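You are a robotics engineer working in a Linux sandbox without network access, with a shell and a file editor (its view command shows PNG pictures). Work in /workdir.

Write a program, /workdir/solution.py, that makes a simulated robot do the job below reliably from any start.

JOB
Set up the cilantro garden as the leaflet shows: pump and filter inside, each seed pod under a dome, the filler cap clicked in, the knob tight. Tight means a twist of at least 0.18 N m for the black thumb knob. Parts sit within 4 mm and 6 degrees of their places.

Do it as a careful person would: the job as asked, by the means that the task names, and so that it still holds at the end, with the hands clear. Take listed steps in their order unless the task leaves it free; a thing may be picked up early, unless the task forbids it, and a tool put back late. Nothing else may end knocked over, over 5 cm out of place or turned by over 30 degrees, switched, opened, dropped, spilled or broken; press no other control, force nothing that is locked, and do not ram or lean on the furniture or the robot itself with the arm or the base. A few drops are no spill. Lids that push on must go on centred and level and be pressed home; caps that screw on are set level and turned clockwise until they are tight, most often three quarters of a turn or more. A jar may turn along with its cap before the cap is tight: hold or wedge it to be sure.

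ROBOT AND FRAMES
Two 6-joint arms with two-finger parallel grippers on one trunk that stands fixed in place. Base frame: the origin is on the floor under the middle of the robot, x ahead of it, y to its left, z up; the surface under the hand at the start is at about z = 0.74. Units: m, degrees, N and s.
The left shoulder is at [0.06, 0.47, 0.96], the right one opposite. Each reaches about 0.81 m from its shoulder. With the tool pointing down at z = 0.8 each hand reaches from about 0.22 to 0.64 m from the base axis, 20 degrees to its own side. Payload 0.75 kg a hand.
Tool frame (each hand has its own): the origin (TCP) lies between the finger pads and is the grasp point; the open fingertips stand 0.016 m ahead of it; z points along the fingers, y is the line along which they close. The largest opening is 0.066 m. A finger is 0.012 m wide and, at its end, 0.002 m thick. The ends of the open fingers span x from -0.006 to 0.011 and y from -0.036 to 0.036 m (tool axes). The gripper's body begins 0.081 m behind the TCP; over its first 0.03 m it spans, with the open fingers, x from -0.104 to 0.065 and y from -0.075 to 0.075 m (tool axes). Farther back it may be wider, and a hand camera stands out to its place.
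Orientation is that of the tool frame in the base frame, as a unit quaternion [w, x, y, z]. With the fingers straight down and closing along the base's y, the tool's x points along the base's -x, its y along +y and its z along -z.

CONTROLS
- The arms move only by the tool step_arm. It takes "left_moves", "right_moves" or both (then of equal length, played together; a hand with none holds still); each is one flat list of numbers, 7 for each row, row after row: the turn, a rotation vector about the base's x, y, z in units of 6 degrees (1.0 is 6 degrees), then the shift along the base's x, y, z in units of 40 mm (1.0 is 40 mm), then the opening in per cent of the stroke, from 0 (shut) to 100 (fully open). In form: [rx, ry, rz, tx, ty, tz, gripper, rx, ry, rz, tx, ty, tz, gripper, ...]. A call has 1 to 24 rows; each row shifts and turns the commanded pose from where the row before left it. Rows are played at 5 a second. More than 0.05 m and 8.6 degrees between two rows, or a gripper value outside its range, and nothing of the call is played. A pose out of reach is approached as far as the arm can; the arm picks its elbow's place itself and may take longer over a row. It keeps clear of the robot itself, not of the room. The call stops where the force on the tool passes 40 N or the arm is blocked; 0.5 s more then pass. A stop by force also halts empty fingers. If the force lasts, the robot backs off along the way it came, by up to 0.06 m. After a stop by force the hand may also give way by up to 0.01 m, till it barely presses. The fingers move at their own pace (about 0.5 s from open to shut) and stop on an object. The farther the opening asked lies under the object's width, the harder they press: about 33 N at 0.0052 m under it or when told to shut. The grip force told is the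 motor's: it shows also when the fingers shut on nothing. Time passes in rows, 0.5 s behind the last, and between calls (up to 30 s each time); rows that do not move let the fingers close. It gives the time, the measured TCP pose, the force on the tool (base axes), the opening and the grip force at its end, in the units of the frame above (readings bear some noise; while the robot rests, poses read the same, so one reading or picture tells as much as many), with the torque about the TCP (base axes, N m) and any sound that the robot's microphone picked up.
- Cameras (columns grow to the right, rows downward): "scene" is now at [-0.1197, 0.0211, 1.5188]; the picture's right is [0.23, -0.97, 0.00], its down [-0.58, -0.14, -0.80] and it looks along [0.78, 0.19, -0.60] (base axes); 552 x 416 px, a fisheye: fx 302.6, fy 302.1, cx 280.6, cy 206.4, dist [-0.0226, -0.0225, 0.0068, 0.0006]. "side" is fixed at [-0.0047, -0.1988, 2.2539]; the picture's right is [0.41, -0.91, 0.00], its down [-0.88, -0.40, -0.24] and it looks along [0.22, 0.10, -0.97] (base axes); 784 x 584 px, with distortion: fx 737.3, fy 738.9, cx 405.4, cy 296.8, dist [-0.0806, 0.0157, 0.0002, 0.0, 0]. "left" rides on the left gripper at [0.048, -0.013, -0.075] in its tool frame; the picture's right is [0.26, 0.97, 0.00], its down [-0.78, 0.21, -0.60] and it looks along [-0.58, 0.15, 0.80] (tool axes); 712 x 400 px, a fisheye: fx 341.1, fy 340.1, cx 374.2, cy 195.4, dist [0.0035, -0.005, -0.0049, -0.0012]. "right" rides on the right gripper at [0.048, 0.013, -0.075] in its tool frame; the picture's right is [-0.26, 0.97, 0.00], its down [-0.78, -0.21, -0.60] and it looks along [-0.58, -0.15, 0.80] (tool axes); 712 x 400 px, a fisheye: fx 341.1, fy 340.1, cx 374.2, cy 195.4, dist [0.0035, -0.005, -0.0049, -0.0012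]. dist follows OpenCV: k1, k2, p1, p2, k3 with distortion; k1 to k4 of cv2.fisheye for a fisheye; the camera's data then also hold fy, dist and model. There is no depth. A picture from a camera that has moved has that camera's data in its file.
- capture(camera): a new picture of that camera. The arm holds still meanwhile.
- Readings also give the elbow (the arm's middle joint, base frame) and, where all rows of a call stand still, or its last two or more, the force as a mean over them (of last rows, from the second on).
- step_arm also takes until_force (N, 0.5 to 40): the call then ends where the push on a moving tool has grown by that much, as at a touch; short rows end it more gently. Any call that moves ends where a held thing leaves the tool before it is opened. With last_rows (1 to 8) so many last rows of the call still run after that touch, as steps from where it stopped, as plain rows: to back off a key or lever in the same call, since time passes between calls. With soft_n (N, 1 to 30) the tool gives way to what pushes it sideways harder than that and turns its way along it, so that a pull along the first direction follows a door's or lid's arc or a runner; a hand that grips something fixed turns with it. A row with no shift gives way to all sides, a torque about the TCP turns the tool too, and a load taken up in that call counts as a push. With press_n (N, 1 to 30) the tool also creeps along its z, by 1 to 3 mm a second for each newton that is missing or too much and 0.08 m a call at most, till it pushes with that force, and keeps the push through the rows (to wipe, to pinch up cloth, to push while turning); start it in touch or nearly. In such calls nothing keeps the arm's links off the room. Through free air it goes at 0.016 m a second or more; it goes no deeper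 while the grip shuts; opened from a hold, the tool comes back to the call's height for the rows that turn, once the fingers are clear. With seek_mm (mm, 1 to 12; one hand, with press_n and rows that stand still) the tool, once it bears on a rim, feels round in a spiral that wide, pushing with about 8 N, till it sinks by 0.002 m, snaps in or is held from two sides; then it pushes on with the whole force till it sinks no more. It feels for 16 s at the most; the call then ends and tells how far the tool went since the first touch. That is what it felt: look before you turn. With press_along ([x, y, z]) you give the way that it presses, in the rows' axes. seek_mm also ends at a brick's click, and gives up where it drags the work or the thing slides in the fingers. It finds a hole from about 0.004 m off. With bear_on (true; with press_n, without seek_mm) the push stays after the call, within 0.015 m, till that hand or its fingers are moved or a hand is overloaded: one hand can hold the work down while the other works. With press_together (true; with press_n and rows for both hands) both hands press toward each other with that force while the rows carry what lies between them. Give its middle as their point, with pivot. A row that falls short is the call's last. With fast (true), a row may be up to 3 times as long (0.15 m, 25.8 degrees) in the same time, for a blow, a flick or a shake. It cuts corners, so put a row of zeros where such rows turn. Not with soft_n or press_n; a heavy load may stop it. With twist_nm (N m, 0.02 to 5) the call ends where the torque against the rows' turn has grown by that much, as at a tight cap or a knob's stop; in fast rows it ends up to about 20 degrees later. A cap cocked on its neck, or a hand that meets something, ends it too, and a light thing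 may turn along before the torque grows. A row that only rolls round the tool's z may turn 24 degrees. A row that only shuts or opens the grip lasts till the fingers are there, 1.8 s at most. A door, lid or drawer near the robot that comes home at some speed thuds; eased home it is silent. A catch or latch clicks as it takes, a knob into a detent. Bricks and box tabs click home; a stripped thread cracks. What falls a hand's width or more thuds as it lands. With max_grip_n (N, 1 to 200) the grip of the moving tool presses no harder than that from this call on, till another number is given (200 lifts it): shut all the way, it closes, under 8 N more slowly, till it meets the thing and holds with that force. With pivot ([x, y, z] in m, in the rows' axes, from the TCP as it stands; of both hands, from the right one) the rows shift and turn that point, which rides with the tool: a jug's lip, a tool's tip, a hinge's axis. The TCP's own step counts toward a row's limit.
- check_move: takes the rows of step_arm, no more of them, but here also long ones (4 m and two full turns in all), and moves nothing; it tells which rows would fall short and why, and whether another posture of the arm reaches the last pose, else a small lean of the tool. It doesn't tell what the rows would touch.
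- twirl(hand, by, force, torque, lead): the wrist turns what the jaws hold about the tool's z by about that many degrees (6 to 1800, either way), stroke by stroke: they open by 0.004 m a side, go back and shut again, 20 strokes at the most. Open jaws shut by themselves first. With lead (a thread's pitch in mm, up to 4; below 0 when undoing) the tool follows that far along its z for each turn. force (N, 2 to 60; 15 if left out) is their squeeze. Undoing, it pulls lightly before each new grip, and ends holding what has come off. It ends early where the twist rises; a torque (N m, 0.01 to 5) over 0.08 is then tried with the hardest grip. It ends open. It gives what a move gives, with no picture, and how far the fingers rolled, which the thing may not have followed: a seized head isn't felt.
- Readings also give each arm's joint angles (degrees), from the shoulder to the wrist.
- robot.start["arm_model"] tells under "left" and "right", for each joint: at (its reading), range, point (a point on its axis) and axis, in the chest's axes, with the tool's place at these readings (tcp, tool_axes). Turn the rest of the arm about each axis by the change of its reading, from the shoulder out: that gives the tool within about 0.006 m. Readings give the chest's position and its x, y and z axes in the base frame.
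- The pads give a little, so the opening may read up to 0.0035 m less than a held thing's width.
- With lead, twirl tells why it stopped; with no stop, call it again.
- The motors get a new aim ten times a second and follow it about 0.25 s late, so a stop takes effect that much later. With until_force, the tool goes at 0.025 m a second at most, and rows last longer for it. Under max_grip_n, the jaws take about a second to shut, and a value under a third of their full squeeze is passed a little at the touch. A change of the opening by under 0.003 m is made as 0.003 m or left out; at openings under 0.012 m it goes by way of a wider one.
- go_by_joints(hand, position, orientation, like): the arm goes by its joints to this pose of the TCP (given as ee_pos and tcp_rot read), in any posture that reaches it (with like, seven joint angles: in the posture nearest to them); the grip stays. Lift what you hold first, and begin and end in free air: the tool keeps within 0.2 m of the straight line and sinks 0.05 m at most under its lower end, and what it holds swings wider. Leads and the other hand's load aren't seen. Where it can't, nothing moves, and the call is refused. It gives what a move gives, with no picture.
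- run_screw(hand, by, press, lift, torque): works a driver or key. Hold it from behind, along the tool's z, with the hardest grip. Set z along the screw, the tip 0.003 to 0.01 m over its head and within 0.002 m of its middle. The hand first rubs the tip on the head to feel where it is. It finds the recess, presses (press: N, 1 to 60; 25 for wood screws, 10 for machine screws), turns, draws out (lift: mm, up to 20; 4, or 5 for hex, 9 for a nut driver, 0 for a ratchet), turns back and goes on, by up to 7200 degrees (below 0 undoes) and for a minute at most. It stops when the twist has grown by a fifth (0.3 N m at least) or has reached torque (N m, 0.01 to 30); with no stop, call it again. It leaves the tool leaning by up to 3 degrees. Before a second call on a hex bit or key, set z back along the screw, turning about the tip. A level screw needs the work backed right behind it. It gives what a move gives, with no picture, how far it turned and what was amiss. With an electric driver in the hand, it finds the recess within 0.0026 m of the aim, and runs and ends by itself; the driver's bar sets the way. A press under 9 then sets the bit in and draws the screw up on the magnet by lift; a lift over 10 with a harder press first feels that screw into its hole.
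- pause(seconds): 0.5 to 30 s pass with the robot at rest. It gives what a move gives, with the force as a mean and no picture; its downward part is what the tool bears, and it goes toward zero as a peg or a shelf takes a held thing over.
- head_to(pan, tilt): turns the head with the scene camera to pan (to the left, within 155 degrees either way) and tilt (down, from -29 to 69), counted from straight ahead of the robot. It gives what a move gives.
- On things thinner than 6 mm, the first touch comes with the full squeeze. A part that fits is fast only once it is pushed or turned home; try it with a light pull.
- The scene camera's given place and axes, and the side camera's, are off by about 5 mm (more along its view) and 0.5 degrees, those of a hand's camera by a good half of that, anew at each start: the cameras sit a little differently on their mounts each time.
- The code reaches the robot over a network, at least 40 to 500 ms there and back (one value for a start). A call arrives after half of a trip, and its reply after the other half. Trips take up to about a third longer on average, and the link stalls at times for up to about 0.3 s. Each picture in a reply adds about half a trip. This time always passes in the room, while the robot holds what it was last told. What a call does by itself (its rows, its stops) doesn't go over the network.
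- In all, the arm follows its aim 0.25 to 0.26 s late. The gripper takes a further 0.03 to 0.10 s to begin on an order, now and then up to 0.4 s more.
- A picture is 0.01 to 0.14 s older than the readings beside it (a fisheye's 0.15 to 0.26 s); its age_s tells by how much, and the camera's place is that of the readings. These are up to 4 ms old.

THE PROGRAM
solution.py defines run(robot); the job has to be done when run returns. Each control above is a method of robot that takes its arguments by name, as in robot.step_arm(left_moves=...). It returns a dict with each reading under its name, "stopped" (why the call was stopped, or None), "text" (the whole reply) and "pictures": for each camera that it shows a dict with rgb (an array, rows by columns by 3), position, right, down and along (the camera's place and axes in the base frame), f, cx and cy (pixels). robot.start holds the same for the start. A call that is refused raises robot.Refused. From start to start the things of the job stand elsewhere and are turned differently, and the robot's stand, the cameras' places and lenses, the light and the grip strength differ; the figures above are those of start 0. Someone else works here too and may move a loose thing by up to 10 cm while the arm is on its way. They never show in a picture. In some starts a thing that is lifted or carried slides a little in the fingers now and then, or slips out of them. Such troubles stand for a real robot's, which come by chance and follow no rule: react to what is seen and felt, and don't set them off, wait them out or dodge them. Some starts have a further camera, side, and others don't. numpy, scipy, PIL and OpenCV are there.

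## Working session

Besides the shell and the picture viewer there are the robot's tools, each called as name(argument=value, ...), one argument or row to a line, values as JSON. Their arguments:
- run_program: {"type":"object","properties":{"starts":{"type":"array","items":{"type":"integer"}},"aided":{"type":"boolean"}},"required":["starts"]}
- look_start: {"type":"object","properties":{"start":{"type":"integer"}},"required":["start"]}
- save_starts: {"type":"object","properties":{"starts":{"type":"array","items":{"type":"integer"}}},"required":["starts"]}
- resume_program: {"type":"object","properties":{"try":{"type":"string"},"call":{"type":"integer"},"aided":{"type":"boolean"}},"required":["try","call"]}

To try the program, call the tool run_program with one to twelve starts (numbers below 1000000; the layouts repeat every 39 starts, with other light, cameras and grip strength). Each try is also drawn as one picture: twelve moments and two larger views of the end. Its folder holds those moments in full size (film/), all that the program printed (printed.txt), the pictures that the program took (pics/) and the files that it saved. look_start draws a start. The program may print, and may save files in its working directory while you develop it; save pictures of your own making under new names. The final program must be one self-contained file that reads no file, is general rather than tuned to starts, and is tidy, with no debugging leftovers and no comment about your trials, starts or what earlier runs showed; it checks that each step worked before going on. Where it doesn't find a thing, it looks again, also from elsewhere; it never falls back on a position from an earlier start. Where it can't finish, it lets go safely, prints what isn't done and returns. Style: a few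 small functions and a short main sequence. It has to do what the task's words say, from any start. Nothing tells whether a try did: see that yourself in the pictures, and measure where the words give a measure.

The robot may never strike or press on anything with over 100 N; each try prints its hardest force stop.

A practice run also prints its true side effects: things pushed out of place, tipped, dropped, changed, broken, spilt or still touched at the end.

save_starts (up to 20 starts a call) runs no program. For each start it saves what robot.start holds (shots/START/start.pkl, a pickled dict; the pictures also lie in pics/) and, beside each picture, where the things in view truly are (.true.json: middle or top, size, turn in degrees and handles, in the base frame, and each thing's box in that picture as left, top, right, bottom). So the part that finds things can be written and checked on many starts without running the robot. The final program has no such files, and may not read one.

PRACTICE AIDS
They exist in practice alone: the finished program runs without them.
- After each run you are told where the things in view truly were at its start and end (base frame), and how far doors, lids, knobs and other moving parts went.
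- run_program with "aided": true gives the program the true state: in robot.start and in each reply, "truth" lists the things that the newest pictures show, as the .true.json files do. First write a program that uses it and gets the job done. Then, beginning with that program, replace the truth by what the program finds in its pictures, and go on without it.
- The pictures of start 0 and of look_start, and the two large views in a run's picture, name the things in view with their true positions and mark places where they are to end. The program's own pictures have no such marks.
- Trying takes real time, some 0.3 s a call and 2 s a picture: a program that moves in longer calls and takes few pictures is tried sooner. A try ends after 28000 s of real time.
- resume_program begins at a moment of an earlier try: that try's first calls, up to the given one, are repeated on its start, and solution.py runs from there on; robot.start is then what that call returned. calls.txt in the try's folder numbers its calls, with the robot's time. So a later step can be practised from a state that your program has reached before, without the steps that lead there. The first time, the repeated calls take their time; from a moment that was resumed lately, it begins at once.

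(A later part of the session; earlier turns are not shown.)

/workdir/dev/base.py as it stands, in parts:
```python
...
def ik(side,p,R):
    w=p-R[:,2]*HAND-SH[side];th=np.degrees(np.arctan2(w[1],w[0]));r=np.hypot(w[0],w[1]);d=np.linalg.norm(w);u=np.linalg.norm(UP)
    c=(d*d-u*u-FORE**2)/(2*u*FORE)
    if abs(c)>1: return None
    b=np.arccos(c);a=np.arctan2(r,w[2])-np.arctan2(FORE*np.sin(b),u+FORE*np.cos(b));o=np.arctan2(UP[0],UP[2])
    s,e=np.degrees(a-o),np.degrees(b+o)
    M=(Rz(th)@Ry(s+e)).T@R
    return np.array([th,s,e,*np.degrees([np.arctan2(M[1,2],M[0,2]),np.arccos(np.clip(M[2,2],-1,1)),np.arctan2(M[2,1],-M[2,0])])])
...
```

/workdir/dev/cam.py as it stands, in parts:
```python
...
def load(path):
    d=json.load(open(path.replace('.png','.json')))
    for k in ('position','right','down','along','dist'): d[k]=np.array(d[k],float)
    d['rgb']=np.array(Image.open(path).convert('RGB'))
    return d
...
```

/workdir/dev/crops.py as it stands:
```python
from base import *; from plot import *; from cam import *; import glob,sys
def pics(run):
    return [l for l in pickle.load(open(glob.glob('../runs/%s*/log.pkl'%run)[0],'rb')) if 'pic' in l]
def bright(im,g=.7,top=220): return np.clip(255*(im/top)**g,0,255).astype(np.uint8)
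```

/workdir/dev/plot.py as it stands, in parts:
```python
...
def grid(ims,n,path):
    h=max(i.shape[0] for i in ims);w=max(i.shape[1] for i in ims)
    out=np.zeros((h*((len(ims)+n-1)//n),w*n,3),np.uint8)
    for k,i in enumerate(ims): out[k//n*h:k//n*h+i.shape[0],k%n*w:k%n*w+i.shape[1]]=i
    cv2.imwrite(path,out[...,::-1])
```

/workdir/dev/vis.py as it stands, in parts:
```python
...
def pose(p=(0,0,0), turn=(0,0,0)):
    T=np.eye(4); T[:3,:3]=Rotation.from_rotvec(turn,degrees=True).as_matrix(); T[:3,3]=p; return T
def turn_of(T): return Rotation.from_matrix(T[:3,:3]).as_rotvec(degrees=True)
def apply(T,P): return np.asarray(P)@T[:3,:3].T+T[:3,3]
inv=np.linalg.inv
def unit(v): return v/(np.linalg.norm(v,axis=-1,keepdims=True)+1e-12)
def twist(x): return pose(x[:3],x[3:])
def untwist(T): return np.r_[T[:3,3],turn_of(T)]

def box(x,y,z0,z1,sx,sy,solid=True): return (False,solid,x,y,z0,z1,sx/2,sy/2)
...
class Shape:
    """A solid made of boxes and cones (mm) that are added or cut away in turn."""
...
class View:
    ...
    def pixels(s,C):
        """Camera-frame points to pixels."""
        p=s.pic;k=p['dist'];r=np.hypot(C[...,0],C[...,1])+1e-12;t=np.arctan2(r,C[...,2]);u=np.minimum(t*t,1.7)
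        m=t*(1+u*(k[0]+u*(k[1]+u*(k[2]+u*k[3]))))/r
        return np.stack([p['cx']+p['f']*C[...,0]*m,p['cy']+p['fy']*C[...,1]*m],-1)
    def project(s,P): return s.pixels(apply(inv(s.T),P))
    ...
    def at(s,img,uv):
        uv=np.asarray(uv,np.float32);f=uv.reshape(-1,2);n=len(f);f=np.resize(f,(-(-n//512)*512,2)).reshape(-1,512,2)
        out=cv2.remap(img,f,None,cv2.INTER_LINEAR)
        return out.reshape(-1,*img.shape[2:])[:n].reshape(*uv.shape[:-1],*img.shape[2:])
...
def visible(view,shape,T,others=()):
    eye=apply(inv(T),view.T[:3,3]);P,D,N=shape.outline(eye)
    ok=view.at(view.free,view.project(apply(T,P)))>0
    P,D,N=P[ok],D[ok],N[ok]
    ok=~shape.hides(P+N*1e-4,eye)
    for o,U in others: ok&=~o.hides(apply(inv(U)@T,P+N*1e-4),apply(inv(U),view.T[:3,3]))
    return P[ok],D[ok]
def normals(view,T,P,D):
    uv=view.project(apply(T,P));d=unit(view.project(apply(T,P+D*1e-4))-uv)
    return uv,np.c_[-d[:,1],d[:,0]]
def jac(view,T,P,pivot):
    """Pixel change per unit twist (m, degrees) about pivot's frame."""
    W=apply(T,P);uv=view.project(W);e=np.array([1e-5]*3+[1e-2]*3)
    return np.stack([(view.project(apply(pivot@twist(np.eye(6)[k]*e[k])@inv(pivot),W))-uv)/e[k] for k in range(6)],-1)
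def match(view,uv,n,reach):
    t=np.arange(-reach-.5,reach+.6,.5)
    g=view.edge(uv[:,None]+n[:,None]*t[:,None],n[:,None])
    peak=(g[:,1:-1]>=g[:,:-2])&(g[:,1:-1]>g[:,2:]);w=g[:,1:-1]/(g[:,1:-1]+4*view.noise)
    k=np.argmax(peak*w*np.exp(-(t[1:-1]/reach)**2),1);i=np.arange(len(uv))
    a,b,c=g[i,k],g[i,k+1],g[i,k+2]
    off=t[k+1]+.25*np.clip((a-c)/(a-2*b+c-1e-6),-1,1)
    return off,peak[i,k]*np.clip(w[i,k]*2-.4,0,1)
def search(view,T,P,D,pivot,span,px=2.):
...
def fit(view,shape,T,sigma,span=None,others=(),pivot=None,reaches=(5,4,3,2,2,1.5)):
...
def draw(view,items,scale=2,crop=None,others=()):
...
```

View /workdir/tmp/m.png

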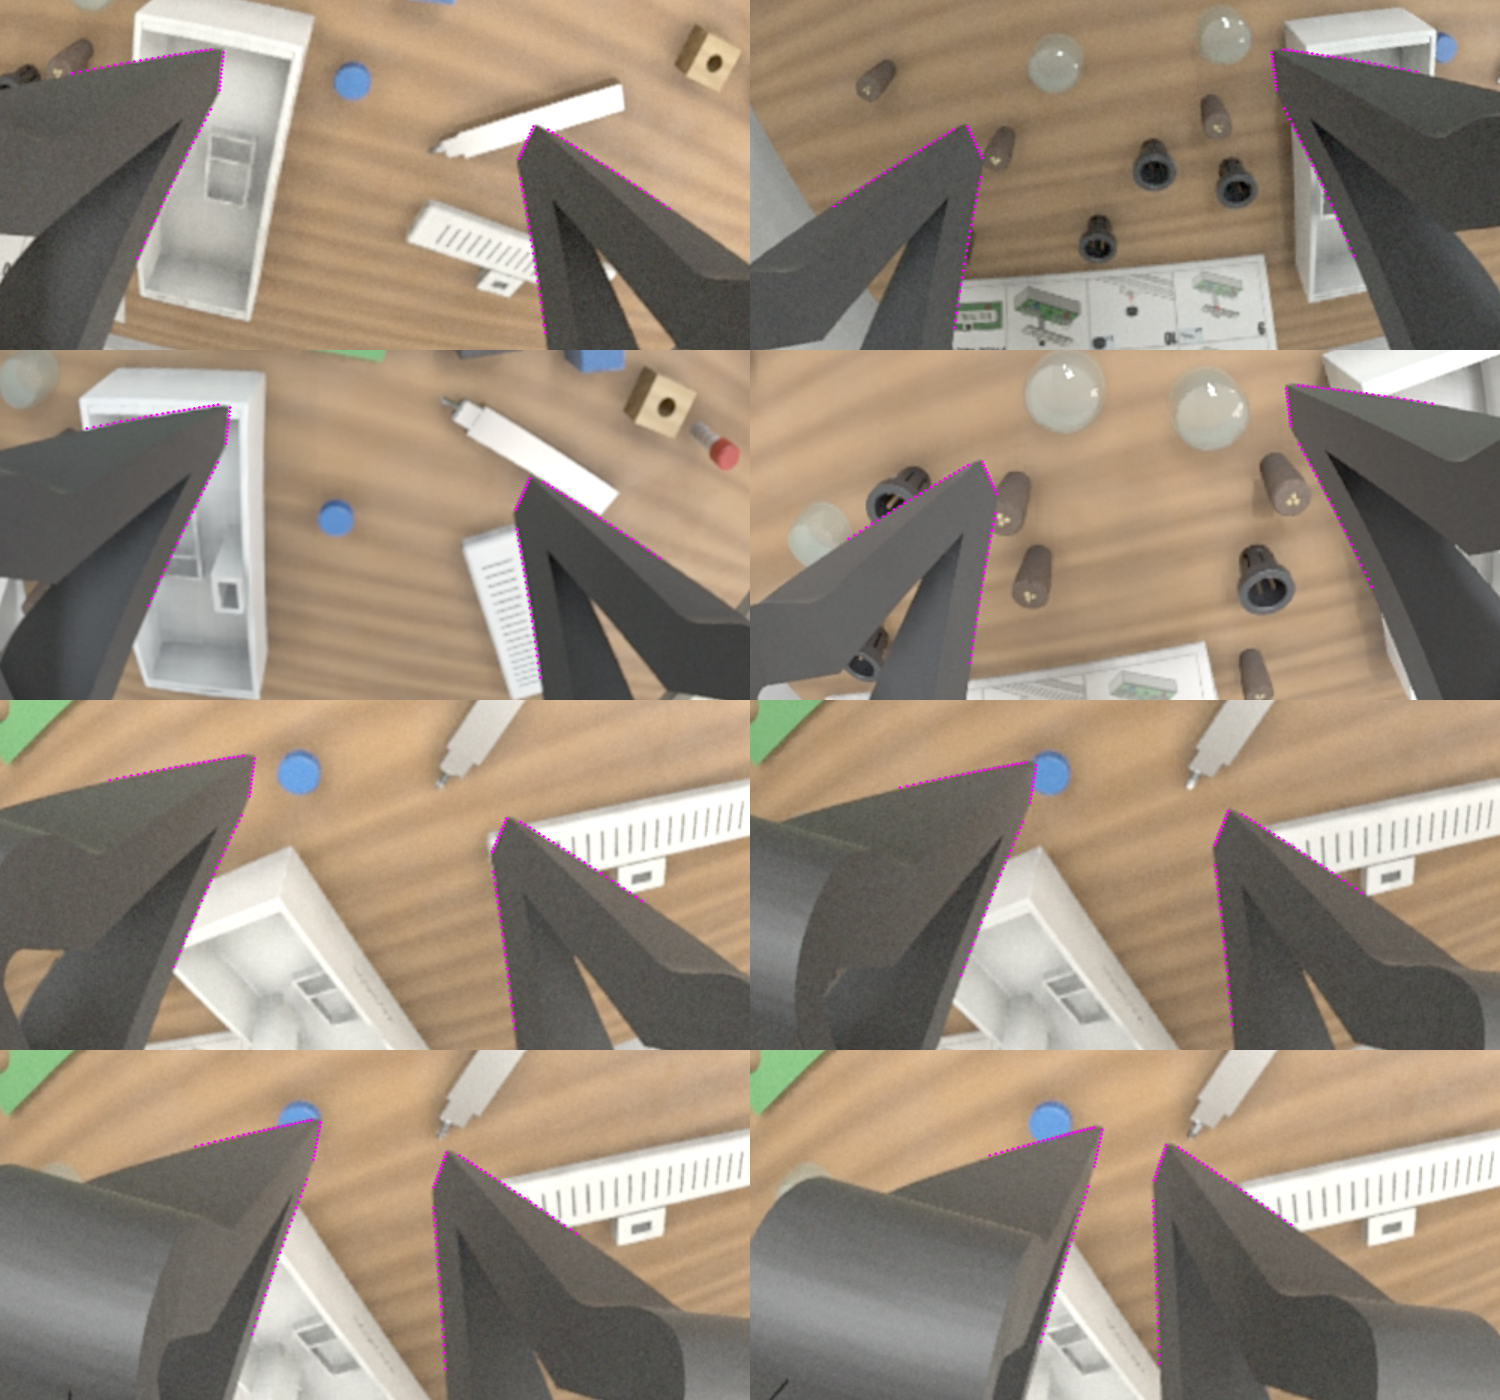

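```bash
cd /workdir/dev; cat >> vis.py <<'EOF'

MOUNT={}
for side,sg in(('left',1),('right',-1)):
    T=np.eye(4);T[:3]=np.c_[[.2563*sg,.9666,0],[-.7756,.2059*sg,-.5967],[-.5769,.1526*sg,.8025],[.0483,-.0128*sg,-.0745]];T[:3,:3]=Rotation.from_matrix(T[:3,:3]).as_matrix();MOUNT[side]=T
FINGER=np.array([[14.8,17.8,-19],[8.4,.15,16.5],[-1.7,-.15,15.5],[-16.3,4.1,-25.1]])/1e3
WEDGE=np.array([[8.4,0,16.5],[-1.7,0,15.5],[20,33,-48],[20,5,-38],[-25,6.5,-50],[-25,30,-50]])/1e3
KNUCKLE=np.array([[x,y,z] for x,z in((19,-39),(27,-42),(31,-47),(30,-55),(20,-60),(24,-80),(-25,-80),(-25,-50)) for y in(6,33)])/1e3
class Lines:
    def __init__(s,chains,step=.0015):
        P,D=[],[]
        for c in chains:
            for a,b in zip(c[:-1],c[1:]):
                n=int(np.linalg.norm(b-a)/step);P.append(a+(b-a)*np.linspace(.1,.9,n)[:,None]);D.append(np.tile(unit(b-a),(n,1)))
        s.points,s.dirs=np.vstack(P),np.vstack(D)
    def outline(s,eye): return s.points,s.dirs,0*s.points
    def hides(s,P,eye): return np.zeros(len(P),bool)
def both(P,gap): return [(P+[0,gap/2,0])*[1,sg,1] for sg in(-1,1)]
def mount(pic,side,gap=.066):
    v=View(pic);v.T=MOUNT[side]
    T,sc,_=fit(v,Lines(both(FINGER,gap)),np.eye(4),[.004]*3+[.3]*3,[.009,.009,.009,0,0,0],pivot=pose(MOUNT[side][:3,3]),reaches=(3,2,2,1.5))
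    return inv(T)@MOUNT[side],sc
def mask_fingers(v,M,gap):
    m=np.zeros_like(v.free)
    for H in both(WEDGE,gap)+both(KNUCKLE,gap):
        f=np.linspace(0,1,9)[:,None,None,None];P=(H[:,None]*f+H[None]*(1-f)).reshape(-1,3)
        cv2.fillConvexPoly(m,cv2.convexHull(np.clip(v.pixels(apply(inv(M),P)),-2000,2000).astype(np.int32)),1)
    u,w=np.meshgrid(np.arange(v.w)-v.pic['cx'],np.arange(v.h)-v.pic['cy'])
    v.free&=1-cv2.dilate(m,np.ones((7,7),np.uint8));v.free&=(np.hypot(u,w)<360).astype(np.uint8)
EOF
cat > dims.py <<'EOF'
from crops import *
from vis import *
def handview(l,M):
    v=View(l['pic']);v.side=l['side'];v.tool=v.read@inv(MOUNT[l['side']]);v.M=M[l['side']];v.T=v.tool@v.M;mask_fingers(v,v.M,l['gap']);v.l=l;return v
def mounts(start):
    d=pickle.load(open(f'../shots/{start}/start.pkl','rb'));return {s:mount(d['pictures'][s],s)[0] for s in('left','right')}
def truth(l,name):
    return [pose([*t['centre'][:2],t['foot_top_z'][0]],[0,0,t['yaw']]) for t in l['truth'] if t['name']==name]
def dimfit(make,d0,items,sigma,prior=3.,fixed=(),reaches=(4,3,2,2,1.5),verbose=True):
    """items: list of [view,T]; fits dims (dict) and one pose per item."""
    keys=[k for k in d0 if k not in fixed];d=dict(d0);sig=np.array(sigma,float)+1e-7
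    for reach in reaches:
        sh=make(**d);shs=[make(**{**d,k:d[k]+.05}) for k in keys];H=np.eye(len(keys))/prior**2;g=np.array([(d0[k]-d[k])/prior**2 for k in keys]);keep=[];sc=[]
        for it in items:
            v,T=it[:2];it[1]=T=fit(v,sh,T,sigma,reaches=(reach,reach),others=it[2] if len(it)>2 else())[0]
            P,D=visible(v,sh,T,it[2] if len(it)>2 else())
            if len(P)<8:continue
            uv,n=normals(v,T,P,D);off,w=match(v,uv,n,reach);sc.append(np.mean(w*(abs(off)<1)));w=w/(1+(off/(reach/3))**2)/4
            J=np.einsum('ni,nij->nj',n,jac(v,T,P,pose(T[:3,3])));K=[]
            for s2 in shs:
                Q,E,_=s2.outline(apply(inv(T),v.T[:3,3]));i=np.argmin(((P[:,None]-Q[None])**2).sum(2)+1e-6*(1-np.abs(D@E.T)),1)
                dd=Q[i]-P;dd-=D*(dd*D).sum(1,keepdims=True);dd[np.linalg.norm(dd,axis=1)>1.5e-4]=0
                K.append(((v.project(apply(T,P+dd))-uv)*n).sum(1)/.05)
            K=np.array(K).T;A=inv(J.T@(J*w[:,None])+np.diag(sig**-2));B=K.T@(J*w[:,None])
            H+=K.T@(K*w[:,None])-B@A@B.T;g+=K.T@(w*off)-B@A@J.T@(w*off)
        x=np.linalg.solve(H,g)
        for k,e in zip(keys,x):d[k]+=float(np.clip(e,-2,2))
    if verbose:print({k:(round(d[k],1),round(float(e),2)) for k,e in zip(keys,np.sqrt(np.diag(inv(H))))},np.round(sc,2))
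    return d
EOF
cat > t1.py <<'EOF'
from dims import *
M=mounts(9);V=[handview(l,M) for l in pics('007')]
def make(L=304,W=120,H=80,wall=6,ledge=6,lz=74,sx=36,sy=24,scy=47,hx=27,hy=15,hcy=46,sz=80,cx0=-37,cx1=37,cy=-8,cw=42,cz=16,px0=-34,px1=11,fx0=14,fx1=34,iw=36):
    return Shape(box(0,0,0,H,L,W),box(0,0,lz,H,L-2*wall,W-2*wall,False),box(0,0,4,lz,L-2*wall-2*ledge,W-2*wall,False),box(0,scy,4,sz,sx,sy),box(0,hcy,6,sz,hx,hy,False),
      box((cx0+cx1)/2,cy,4,cz,cx1-cx0,cw),box((px0+px1)/2,cy,4,cz,px1-px0,iw,False),box((fx0+fx1)/2,cy,4,cz,fx1-fx0,iw,False),step=3)
if __name__=='__main__':
    sh=Shape(box(0,0,0,80,304,120),box(0,0,4,80,292,108,False),step=4);items=[]
    for v in V[:33]:
        T0=truth(v.l,'garden tank')[0];piv=pose(v.tool[:3,3]-v.tool[:3,2]*.2)
        x,sc=search(v,T0,*visible(v,sh,T0),pose(T0[:3,3]),[.018,.018,.012,0,0,4],3.5);T=pose(T0[:3,3])@twist(x)@inv(pose(T0[:3,3]))@T0
        T,s2,_=fit(v,sh,T,[.01]*3+[3]*3,reaches=(10,8,6,5,4,3,2,2));items.append([v,T]);print(round(sc,2),round(s2,2),untwist(inv(T0)@T).round(4),T0[:2,3])
    pickle.dump([T for v,T in items],open('../tmp/t1.pkl','wb'))
    ims=[]
    for i,z in((2,.08),(2,.016),(27,.08),(27,.016)):
        v,T=items[i];X,Y=np.meshgrid(np.arange(-60,60,.2),np.arange(65,-55,-.2));im=bright(v.at(v.rgb,v.project(apply(T,np.stack([X/1e3,Y/1e3,0*X+z],-1)))),1.2,230)
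        for x in range(-60,60,10):
            for y in range(-50,61,10):cv2.circle(im,((x+60)*5,(65-y)*5),1+(x==0 or y==0),(255,0,255),-1)
        ims.append(im)
    ims+=[cv2.resize(draw(items[i][0],[(sh,items[i][1])],1)*(.6+.4*items[i][0].free[...,None]),(600,337)).astype(np.uint8) for i in(8,19)]
    grid(ims,3,'../tmp/m.png')
EOF
time python3 t1.py
```

```text
0.7 0.72 [ 0.0013 -0.0036 -0.0106 -0.6254 -2.942   1.3079] [0.427 0.03 ]
0.65 0.88 [ 0.0048 -0.0071 -0.0065 -2.5491 -1.3766  0.6619] [0.427 0.03 ]
0.69 0.87 [ 0.0007 -0.0067 -0.0116 -1.6899 -0.7087  1.1226] [0.427 0.03 ]
0.73 0.9 [ 0.0008 -0.01   -0.0114 -1.6796 -0.7703  0.7809] [0.427 0.03 ]
0.59 0.71 [-0.0027 -0.0023 -0.017   2.3196 -0.2356  1.3511] [0.427 0.03 ]
0.69 0.84 [ 0.003  -0.0061 -0.0075 -0.9412 -0.9187  0.7564] [0.427 0.03 ]
0.62 0.67 [ 0.0005 -0.0077 -0.0097 -1.0154  2.2403  1.4038] [0.427 0.03 ]
0.76 0.77 [ 0.0024 -0.0053 -0.0115  0.16   -3.6523  0.5706] [0.427 0.03 ]
0.5 0.62 [-0.0046 -0.0093 -0.0168 -2.2361  0.1688  2.5   ] [0.427 0.03 ]
0.48 0.57 [ 0.0017 -0.0101 -0.0108 -1.771  -0.444   1.9737] [0.427 0.03 ]
0.71 0.8 [-0.0022 -0.0054 -0.0077 -0.2692  0.356   1.2416] [0.427 0.03 ]
0.66 0.85 [ 0.0042 -0.0104 -0.0074 -2.6891 -1.3133  0.1212] [0.427 0.03 ]
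0.59 0.61 [ 0.0005 -0.0018 -0.0033 -2.5151  0.1254  1.5701] [0.455 0.019]
0.57 0.63 [-0.0023 -0.0166 -0.0065 -2.4989 -0.6668  2.0432] [0.455 0.019]
0.63 0.74 [ 0.0057 -0.0035 -0.0117 -1.7583 -0.3348  2.074 ] [0.455 0.019]
0.62 0.85 [ 0.0019 -0.0037 -0.0156 -0.6849 -0.8849  1.5483] [0.455 0.019]
0.54 0.73 [ 0.0086  0.0053 -0.0162  3.1192 -0.7324 -1.192 ] [0.455 0.019]
0.68 0.91 [ 0.005  -0.0038 -0.0151 -1.0346 -0.42   -0.8489] [0.455 0.019]
0.41 0.8 [ 0.0086 -0.0026 -0.0175 -0.9684 -0.4229 -1.0624] [0.455 0.019]
0.42 0.63 [ 0.0112  0.0004 -0.0156 -0.3538 -0.1707 -1.0812] [0.455 0.019]
0.54 0.81 [ 0.0007 -0.0009 -0.0151 -1.1074  0.088  -0.9717] [0.455 0.019]
0.51 0.65 [ 0.0091 -0.0045 -0.0155 -2.1305 -0.4126 -1.5443] [0.455 0.019]
0.51 0.87 [ 0.0065 -0.0008 -0.0166 -1.0131 -0.258  -1.3685] [0.455 0.019]
0.57 0.85 [ 0.0077  0.001  -0.0185  1.0061  0.1632 -0.5246] [0.455 0.019]
0.55 0.75 [ 0.0071  0.0027 -0.0139  2.5293 -0.4799 -1.07  ] [0.455 0.019]
0.52 0.71 [ 0.0098  0.0011 -0.011   1.5623 -0.8609 -1.0753] [0.455 0.019]
0.64 0.79 [ 0.0033  0.0018 -0.0096  1.3871 -0.3123 -0.7224] [0.455 0.019]
0.62 0.64 [-0.0099 -0.0007 -0.0088 -0.2455 -0.6805 -1.1177] [0.455 0.019]
0.66 0.85 [ 0.0112 -0.0037 -0.013  -1.3507 -0.097  -0.7381] [0.455 0.019]
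0.53 0.74 [ 0.0062  0.0027 -0.018   1.7639  2.11   -0.2508] [0.455 0.019]
0.64 0.82 [ 0.0112 -0.0024 -0.0127 -0.8182 -0.2629 -0.804 ] [0.455 0.019]
0.69 0.77 [ 0.0017  0.0006 -0.0092  0.4785 -0.5432 -1.0442] [0.455 0.019]
0.8 0.98 [ 0.0002 -0.0024 -0.0087 -0.6737 -0.2455  1.6512] [0.455 0.019]
real	0m7.324s
user	0m11.454s
sys	0m0.995s
```

View /workdir/tmp/m.png

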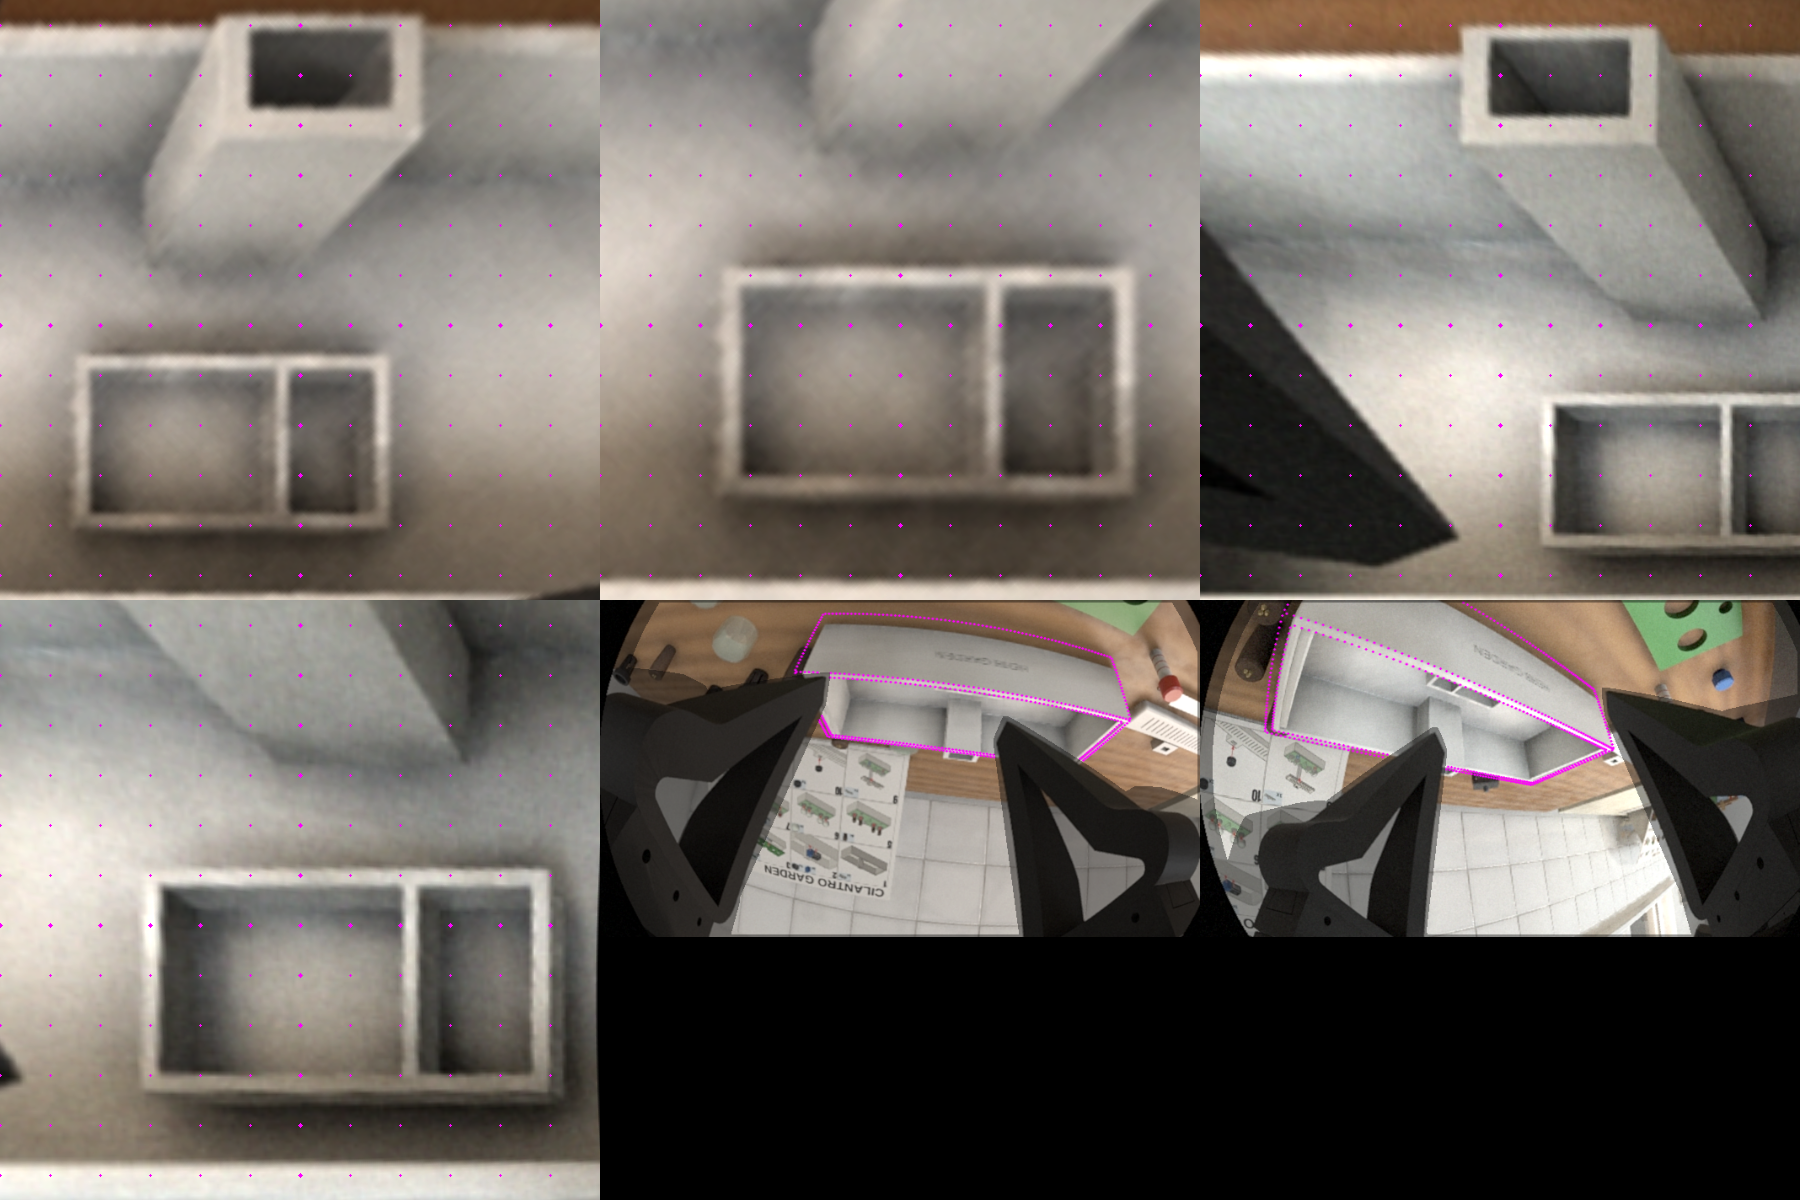

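```bash
cd /workdir/dev; cat > t2.py <<'EOF'
from t1 import *
d0=dict(L=304,W=120,H=70,wall=5,ledge=6,lz=64,sx=37,sy=23,scy=45,hx=27,hy=15,hcy=46,sz=80,cx0=-39,cx1=39,cy=-10,cw=43,cz=16,px0=-36,px1=11,fx0=14,fx1=36,iw=37)
sh=Shape(box(0,0,0,70,304,120),box(0,0,4,70,293,109,False),step=4);items=[]
for v in V[:33]:
    T0=truth(v.l,'garden tank')[0]
    x,sc=search(v,T0,*visible(v,sh,T0),pose(T0[:3,3]),[.018,.018,.012,0,0,4],3.5);T=pose(T0[:3,3])@twist(x)@inv(pose(T0[:3,3]))@T0
    T,s2,_=fit(v,sh,T,[.01]*3+[3]*3,reaches=(10,8,6,5,4,3,2,2));items.append([v,T])
d=dimfit(lambda L,W,H,wall:Shape(box(0,0,0,H,L,W),box(0,0,4,H,L-2*wall,W-2*wall,False),step=4),dict(L=304,W=120,H=70,wall=5.5),items,[.01]*3+[3]*3,fixed=('L',))
pickle.dump([T for v,T in items],open('../tmp/t1.pkl','wb'))
ims=[]
for z in(.08,.016):
  for i in(2,27,14):
    v,T=items[i];X,Y=np.meshgrid(np.arange(-60,60,.2),np.arange(65,-55,-.2));im=bright(v.at(v.rgb,v.project(apply(T,np.stack([X/1e3,Y/1e3,0*X+z],-1)))),1.2,230)
    for x in range(-60,60,10):
        for y in range(-50,61,10):cv2.circle(im,((x+60)*5,(65-y)*5),1+(x==0 or y==0),(255,0,255),-1)
    ims.append(im[:250] if z>.05 else im[200:])
cv2.imwrite('../tmp/m.png',np.vstack([np.hstack(ims[:3]),np.hstack(ims[3:])])[...,::-1])
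EOF
time python3 t2.py
```

```text
{'W': (120.8, 0.2), 'H': (67.0, 0.32), 'wall': (5.6, 0.05)} [0.92 0.93 0.75 0.91 0.89 0.87 0.86 0.87 0.85 0.92 0.88 0.89 0.59 0.9  0.66 0.89 0.91 0.94 0.92 0.84 0.84 0.86 0.86 0.91 0.85 0.95 0.81 0.84 0.9  0.93 0.85 0.94 0.97]
real	0m11.384s
user	0m19.860s
sys	0m0.943s
```

View /workdir/tmp/m.png

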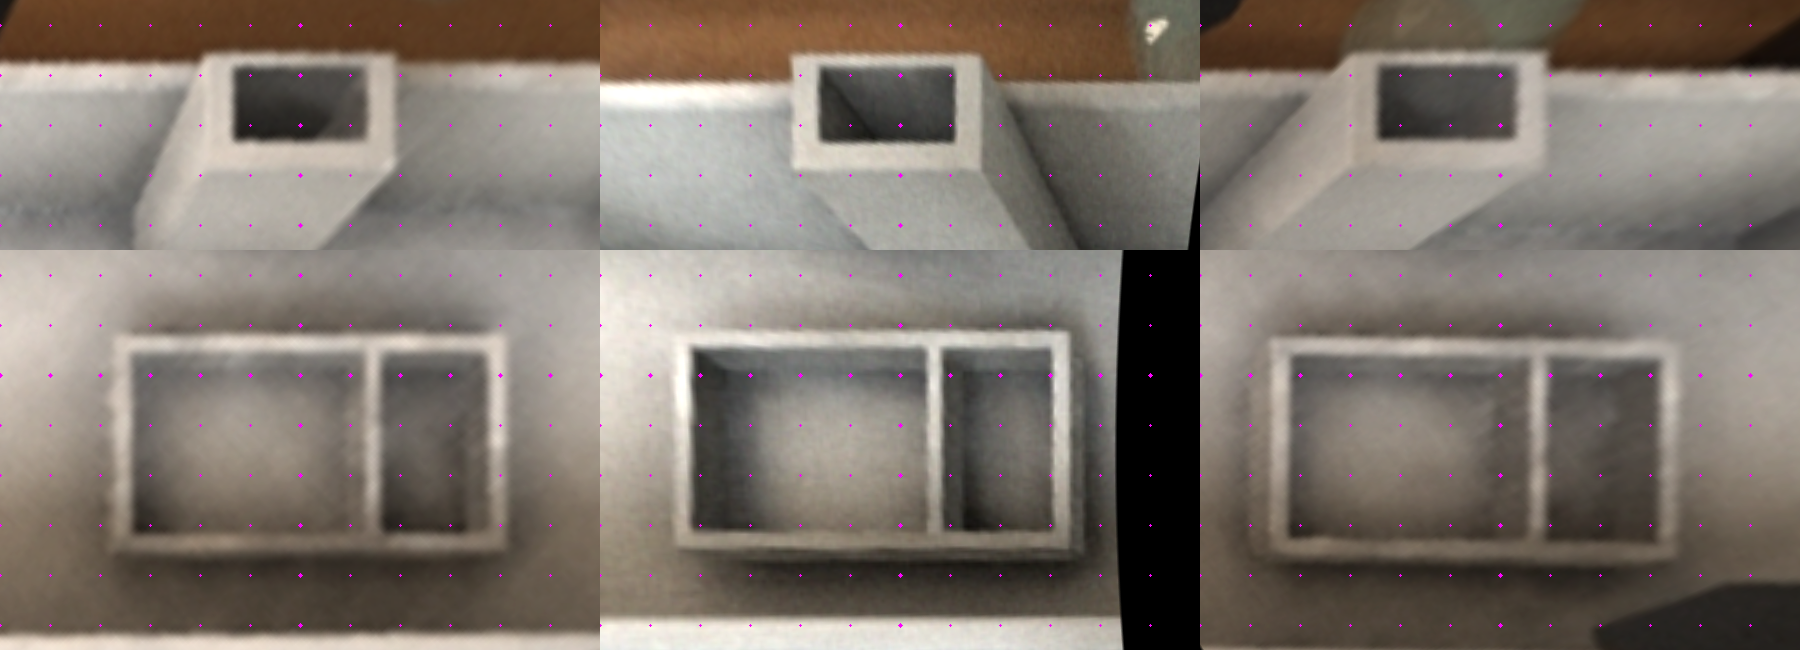

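```bash
cd /workdir/dev; cat > t3.py <<'EOF'
from t1 import *
d0=dict(L=304,W=120.5,H=68,wall=5.6,ledge=6,lz=62,sx=38,sy=23,scy=43,hx=27,hy=15,hcy=44.5,sz=80,cx0=-41,cx1=37,cy=-12,cw=43,cz=19,px0=-38,px1=9,fx0=12,fx1=34,iw=37)
Ts=pickle.load(open('../tmp/t1.pkl','rb'));items=[[v,T] for v,T in zip(V,Ts)]
sh=make(**d0)
for it in items:
    v,T=it;it[1]=max([fit(v,sh,T,[.01]*3+[3]*3,sp,reaches=(6,5,4,3,2,2)) for sp in (None,[.008,.008,.008,0,0,0])],key=lambda r:r[1])[0]
d=dimfit(make,d0,items,[.01]*3+[3]*3,fixed=('L',),reaches=(4,3,3,2,2,1.5,1.5))
pickle.dump([T for v,T in items],open('../tmp/t3.pkl','wb'))
sh=make(**d)
grid([draw(items[i][0],[(sh,items[i][1])],2,(900,560)) for i in(2,27,22,13)],2,'../tmp/m.png')
EOF
time python3 t3.py
```

```text
{'W': (119.5, 0.11), 'H': (65.8, 0.23), 'wall': (5.4, 0.04), 'ledge': (6.2, 0.13), 'lz': (63.6, 0.29), 'sx': (37.8, 0.16), 'sy': (23.0, 0.17), 'scy': (42.8, 0.11), 'hx': (27.0, 0.32), 'hy': (14.6, 0.23), 'hcy': (43.9, 0.14), 'sz': (78.3, 0.27), 'cx0': (-39.5, 0.2), 'cx1': (37.4, 0.14), 'cy': (-14.1, 0.09), 'cw': (42.2, 0.14), 'cz': (19.6, 0.28), 'px0': (-36.1, 0.18), 'px1': (9.6, 0.17), 'fx0': (12.7, 0.16), 'fx1': (33.9, 0.16), 'iw': (35.6, 0.15)} [0.78 0.78 0.71 0.79 0.7  0.78 0.79 0.83 0.71 0.66 0.87 0.73 0.55 0.74 0.66 0.81 0.89 0.93 0.66 0.77 0.85 0.78 0.83 0.86 0.84 0.9  0.69 0.88 0.84 0.87 0.77 0.89 0.46]
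real	2m26.649s
user	4m47.885s
sys	0m0.678s
```

View /workdir/tmp/m.png

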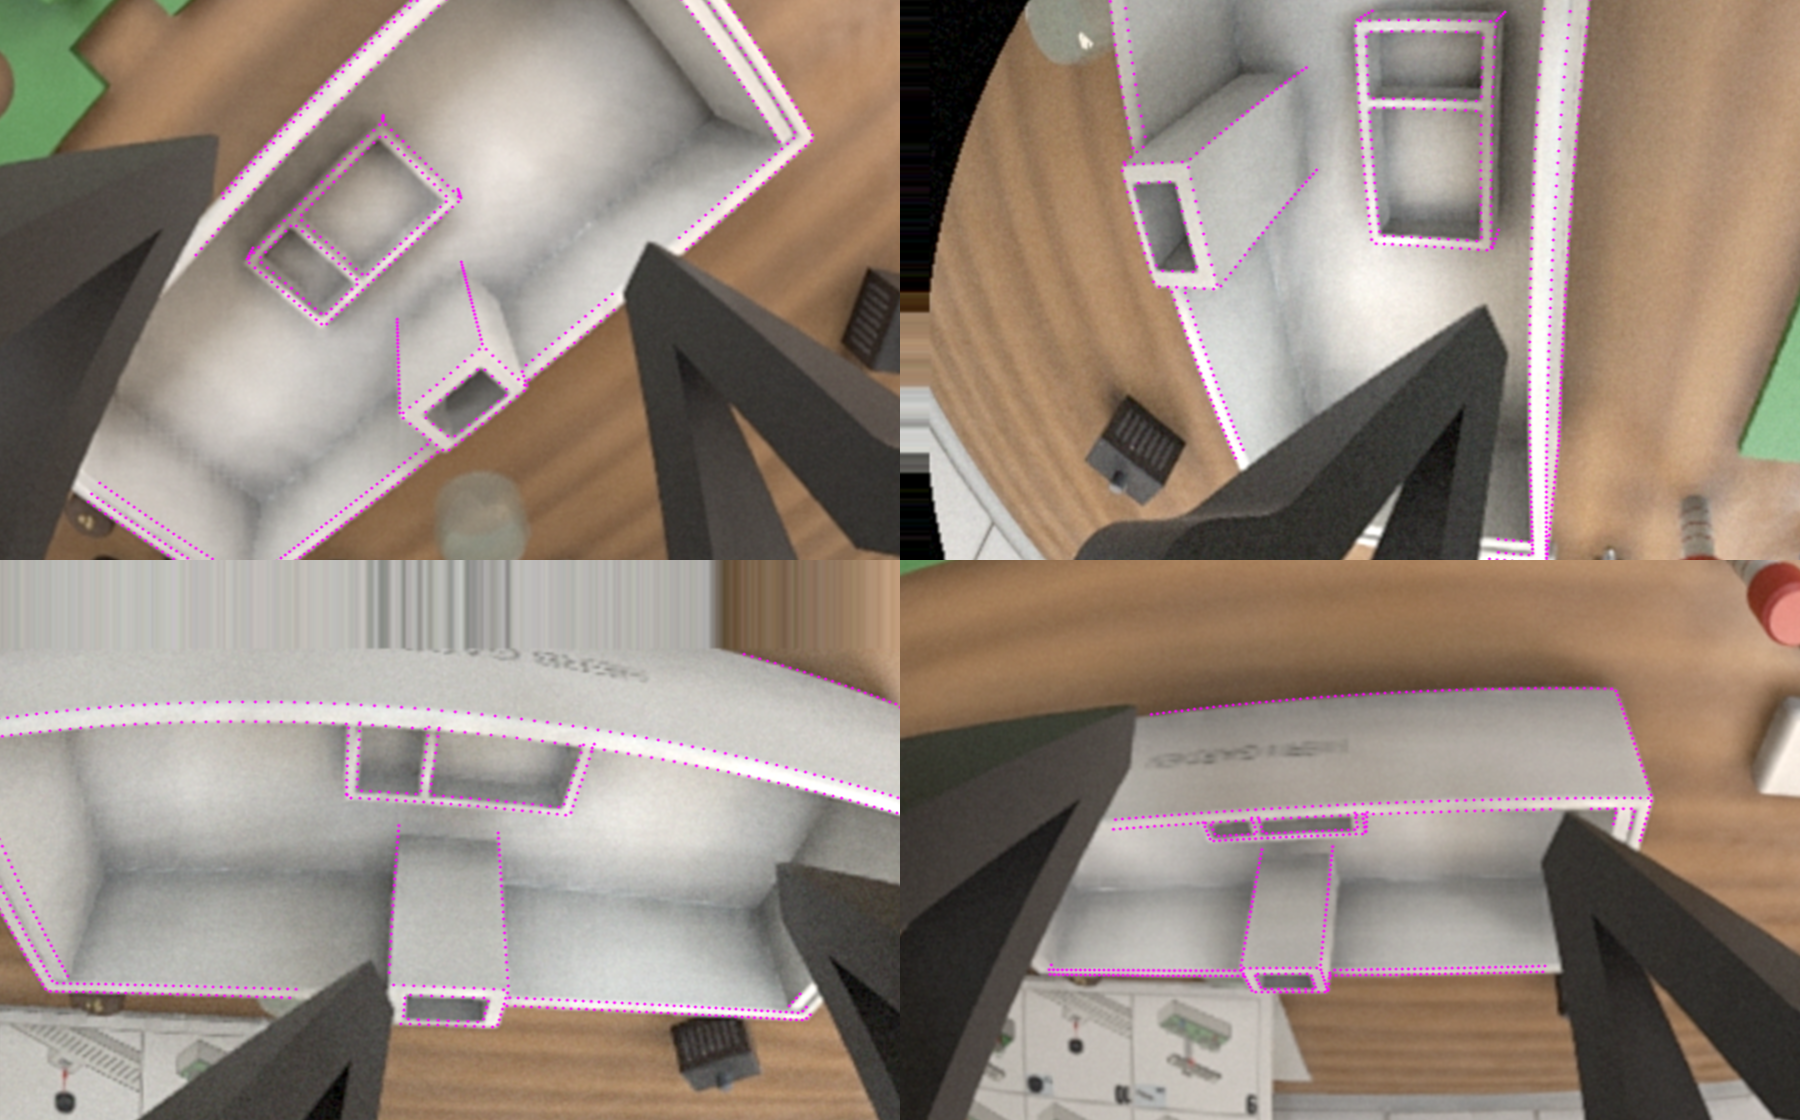

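```bash
cd /workdir/dev; cat > ~/.env <<'EOF'
export OMP_NUM_THREADS=1 OPENBLAS_NUM_THREADS=1
EOF
. ~/.env; cat > t4.py <<'EOF'
from t1 import *
def make(L=304,W=120,H=68,wall=5.6,ledge=6,lz=62,sx=38,sy=23,scy=43,hx=27,hy=15,hcy=44,sz=80,cx0=-39,cx1=38,cy=-14,cw=42,cz=21,px0=-36,px1=10,fx0=13,fx1=34.5,iw=35.6,scx=0):
    return Shape(box(0,0,0,H,L,W),box(0,0,lz,H,L-2*wall,W-2*wall,False),box(0,0,10,lz,L-2*wall-2*ledge,W-2*wall,False),box(scx,scy,10,sz,sx,sy),box(scx,hcy,12,sz,hx,hy,False),
      box((cx0+cx1)/2,cy,10,cz,cx1-cx0,cw),box((px0+px1)/2,cy,10,cz,px1-px0,iw,False),box((fx0+fx1)/2,cy,10,cz,fx1-fx0,iw,False),step=4)
import inspect
d0={k:p.default for k,p in inspect.signature(make).parameters.items()}
Ts=pickle.load(open('../tmp/t3.pkl','rb'));items=[[v,T] for v,T in zip(V,Ts)]
sh=make(**d0)
for it in items:
    v,T=it;it[1]=max([fit(v,sh,pose([0,0,0])@T@pose([dx,0,0]),[.01]*3+[3]*3,reaches=(4,3,2,2))for dx in(0,-.003,.003)],key=lambda r:r[1])[0]
d=dimfit(make,d0,items[:32],[.01]*3+[3]*3,fixed=('L',),reaches=(3,3,2,2,1.5,1.5))
pickle.dump([T for v,T in items],open('../tmp/t4.pkl','wb'))
for v,T in items:
    T0=truth(v.l,'garden tank')[0];true=T0@inv(T)@v.tool
    q=ik(v.side,v.tool[:3,3],v.tool[:3,:3]);q2=ik(v.side,true[:3,3],true[:3,:3])
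    print(v.side[0],q.round(0),(q2-q).round(2),((true-v.tool)[:3,3]*1e3).round(1),turn_of(true@inv(v.tool)).round(1))
EOF
time python3 t4.py
```

```text
{'W': (119.6, 0.12), 'H': (64.6, 0.23), 'wall': (5.4, 0.05), 'ledge': (6.1, 0.15), 'lz': (62.5, 0.29), 'sx': (37.8, 0.17), 'sy': (23.2, 0.19), 'scy': (42.9, 0.12), 'hx': (26.9, 0.32), 'hy': (14.6, 0.25), 'hcy': (44.1, 0.15), 'sz': (77.0, 0.26), 'cx0': (-38.0, 0.18), 'cx1': (38.1, 0.15), 'cy': (-14.9, 0.08), 'cw': (41.9, 0.14), 'cz': (21.0, 0.25), 'px0': (-34.4, 0.17), 'px1': (10.4, 0.17), 'fx0': (13.8, 0.16), 'fx1': (34.6, 0.17), 'iw': (34.9, 0.15), 'scx': (0.1, 0.12)} [0.89 0.94 0.82 0.89 0.9  0.87 0.89 0.88 0.8  0.79 0.93 0.92 0.52 0.83 0.81 0.9  0.91 0.93 0.9  0.83 0.88 0.81 0.91 0.86 0.85 0.91 0.86 0.89 0.88 0.88 0.87 0.89]
l [-49.  26.  78.   1.  76. -65.] [-1.16  0.27  0.29  2.4  -1.06 -0.44] [ 0.3 -2.9 -3.4] [ 1.1 -2.1 -1.3]
l [-34.  49.  42. -23.  89.  83.] [-0.82  0.08  0.67  1.97 -1.42  0.3 ] [ 0.3 -2.3 -6.9] [ 1.3 -1.7 -0.6]
l [-49.  41.  53.  -0.  95.   8.] [-1.11 -0.13  1.    2.34 -1.63 -0.33] [-0.1 -2.6 -4.2] [ 0.9 -2.3 -1. ]
l [-49.  27.  64.  -7.  84.  40.] [-0.97  0.28  0.36  2.16 -1.32 -0.11] [ 1.2 -3.1 -4.9] [ 0.9 -2.1 -0.7]
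l [-66.  26.  69.  12.  75. -51.] [-0.89  0.45 -0.01  2.1  -0.82 -0.  ] [ 0.3 -4.1 -2. ] [ 0.5 -2.  -1.2]
l [-38.  26.  70. -18.  83.  82.] [-0.96 -0.01  0.92  1.97 -1.79  0.13] [ 0.2 -1.9 -6.7] [ 1.1 -1.9 -0.8]
l [-52.  26.  70.  -1.  73.   1.] [-1.2   0.04  0.76  2.6  -1.54 -0.48] [-0.4 -3.1 -3.8] [ 0.9 -2.4 -1. ]
l [-51.  26.  67.  -4.  92. -39.] [-1.07  0.02  0.7   2.2  -1.35 -0.12] [ 0.3 -2.2 -4.3] [ 0.9 -2.1 -1. ]
l [-76.  29.  82.  31.  61. -80.] [-1.11  1.26 -1.43  1.96  0.56  0.01] [-2.8 -7.8 -0.7] [ 0.8 -1.8 -1.5]
l [-68.  29.  87.  24.  46. -53.] [-1.17  0.85 -0.74  2.45  0.09 -0.57] [-3.1 -6.5 -1.4] [ 0.8 -1.9 -1.7]
l [-51.  34.  62.  -6.  87. -61.] [-1.11  0.18  0.48  2.32 -1.31 -0.23] [-0.  -2.8 -5. ] [ 1.  -2.2 -1. ]
l [-32.  56.  16. -20. 107.  75.] [-0.81 -1.04  2.82  2.16 -2.41  0.69] [ 1.3 -3.1 -5.8] [ 1.2 -1.6 -0.1]
l [-33.  25.  93. -24.  50.  59.] [-0.31 -0.02  2.88 -0.51 -4.52  3.34] [ -1.2   1.4 -12.3] [-0.1 -2.6 -1.5]
l [-63.  13. 102.  14.  52. -50.] [-1.03  0.51 -0.04  2.37 -0.74 -0.21] [-0.2 -4.4 -1.7] [ 0.6 -1.9 -2. ]
l [-43.  34.  73.  -7.  63.  27.] [-0.91  0.34  0.23  2.24 -1.29  0.11] [ 0.7 -2.7 -4.4] [ 1.1 -2.  -1.5]
l [-50.  31.  74.  -7.  59.  15.] [-1.04  0.33  0.34  2.5  -1.45 -0.1 ] [-0.3 -3.5 -4.5] [ 0.9 -2.3 -1.5]
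r [57. 31. 65.  0. 83. 26.] [ 0.52 -0.05  0.25 -0.59 -1.03 -0.41] [-0.7  3.5 -0.8] [ 0.4 -0.9  1. ]
r [ 50.  41.  36.   5. 102. -54.] [ 0.35 -1.48  3.17 -0.53 -2.82 -0.88] [-0.7  1.6 -2.5] [ 0.6 -1.1  0.9]
r [65. 40. 59. -6. 66. 23.] [ 0.43 -0.1   0.4  -0.58 -1.25 -0.56] [-1.3  3.7 -0. ] [ 0.5 -1.   1.2]
r [ 55.  21. 105.   4.  22.  -5.] [ 0.69 -0.17  0.61 -1.35 -1.39  0.27] [-3.1  2.8  0.4] [ 0.2 -1.4  1.2]
r [ 40.  20.  92.  15.  47. -32.] [ 0.51 -0.71  1.83 -0.53 -2.5  -1.03] [-2.2  0.3 -2.3] [ 0.1 -1.9  1.1]
r [ 62.   7. 110. -12.  41.  28.] [ 0.45 -0.34  0.7  -0.47 -1.42 -0.78] [-2.4  2.5  0.4] [ 0.5 -0.9  1.6]
r [ 61.  40.  65. -16.  56.  43.] [ 0.49 -0.28  0.88 -0.87 -1.53 -0.31] [-2.2  3.4 -0.3] [ 0.3 -1.1  1.4]
r [ 56.  47.  24.  -0. 116. -11.] [ 0.56 -1.83  3.81 -0.6  -3.07 -0.42] [-1.6  3.1 -2.1] [ 0.6 -1.   0.8]
r [54. 16. 80.  2. 78. -9.] [ 0.48 -0.61  1.25 -0.56 -1.81 -0.67] [-1.1  1.7 -1.4] [ 0.6 -1.2  1.1]
r [ 56.  48.  44.   1.  91. -16.] [ 0.45 -0.64  1.56 -0.62 -1.96 -0.59] [-0.9  2.6 -2.1] [ 0.5 -1.1  1. ]
r [ 33.  44.  56.  23.  79. -84.] [ 0.18 -0.87  2.23 -0.25 -2.23 -1.44] [-1.  -0.2 -3.6] [ 0.3 -1.3  0.7]
r [ 54.  46.  52.   6.  80. -58.] [ 0.49 -0.85  2.11 -0.72 -2.51 -0.77] [-1.4  1.8 -2.8] [ 0.6 -1.4  1.1]
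r [ 37.  34.  63.  23.  75. -65.] [ 0.3  -0.61  1.56 -0.4  -1.85 -1.18] [-0.6  0.7 -2.8] [ 0.2 -1.4  0.7]
r [56. 37. 56.  1. 82. -2.] [ 0.51 -0.36  0.96 -0.68 -1.58 -0.53] [-1.   3.  -1.3] [ 0.4 -1.2  1. ]
r [ 38.  43.  48.  18.  87. -77.] [ 0.23 -0.69  1.8  -0.38 -1.92 -1.18] [-0.2  0.9 -3.2] [ 0.3 -1.1  0.8]
r [47. 46. 54.  9. 87. 56.] [ 0.58 -0.7   1.75 -0.88 -2.28 -0.65] [-1.   2.2 -3.2] [ 0.4 -1.5  1. ]
l [-37.  33.  77.  -0.  71. -39.] [ 0.83  3.11 -9.36 -2.16 11.13  2.43] [ 2.9 -2.6 20.5] [ 1.1  5.2 -1.3]
real	1m16.035s
user	1m15.748s
sys	0m0.272s
```

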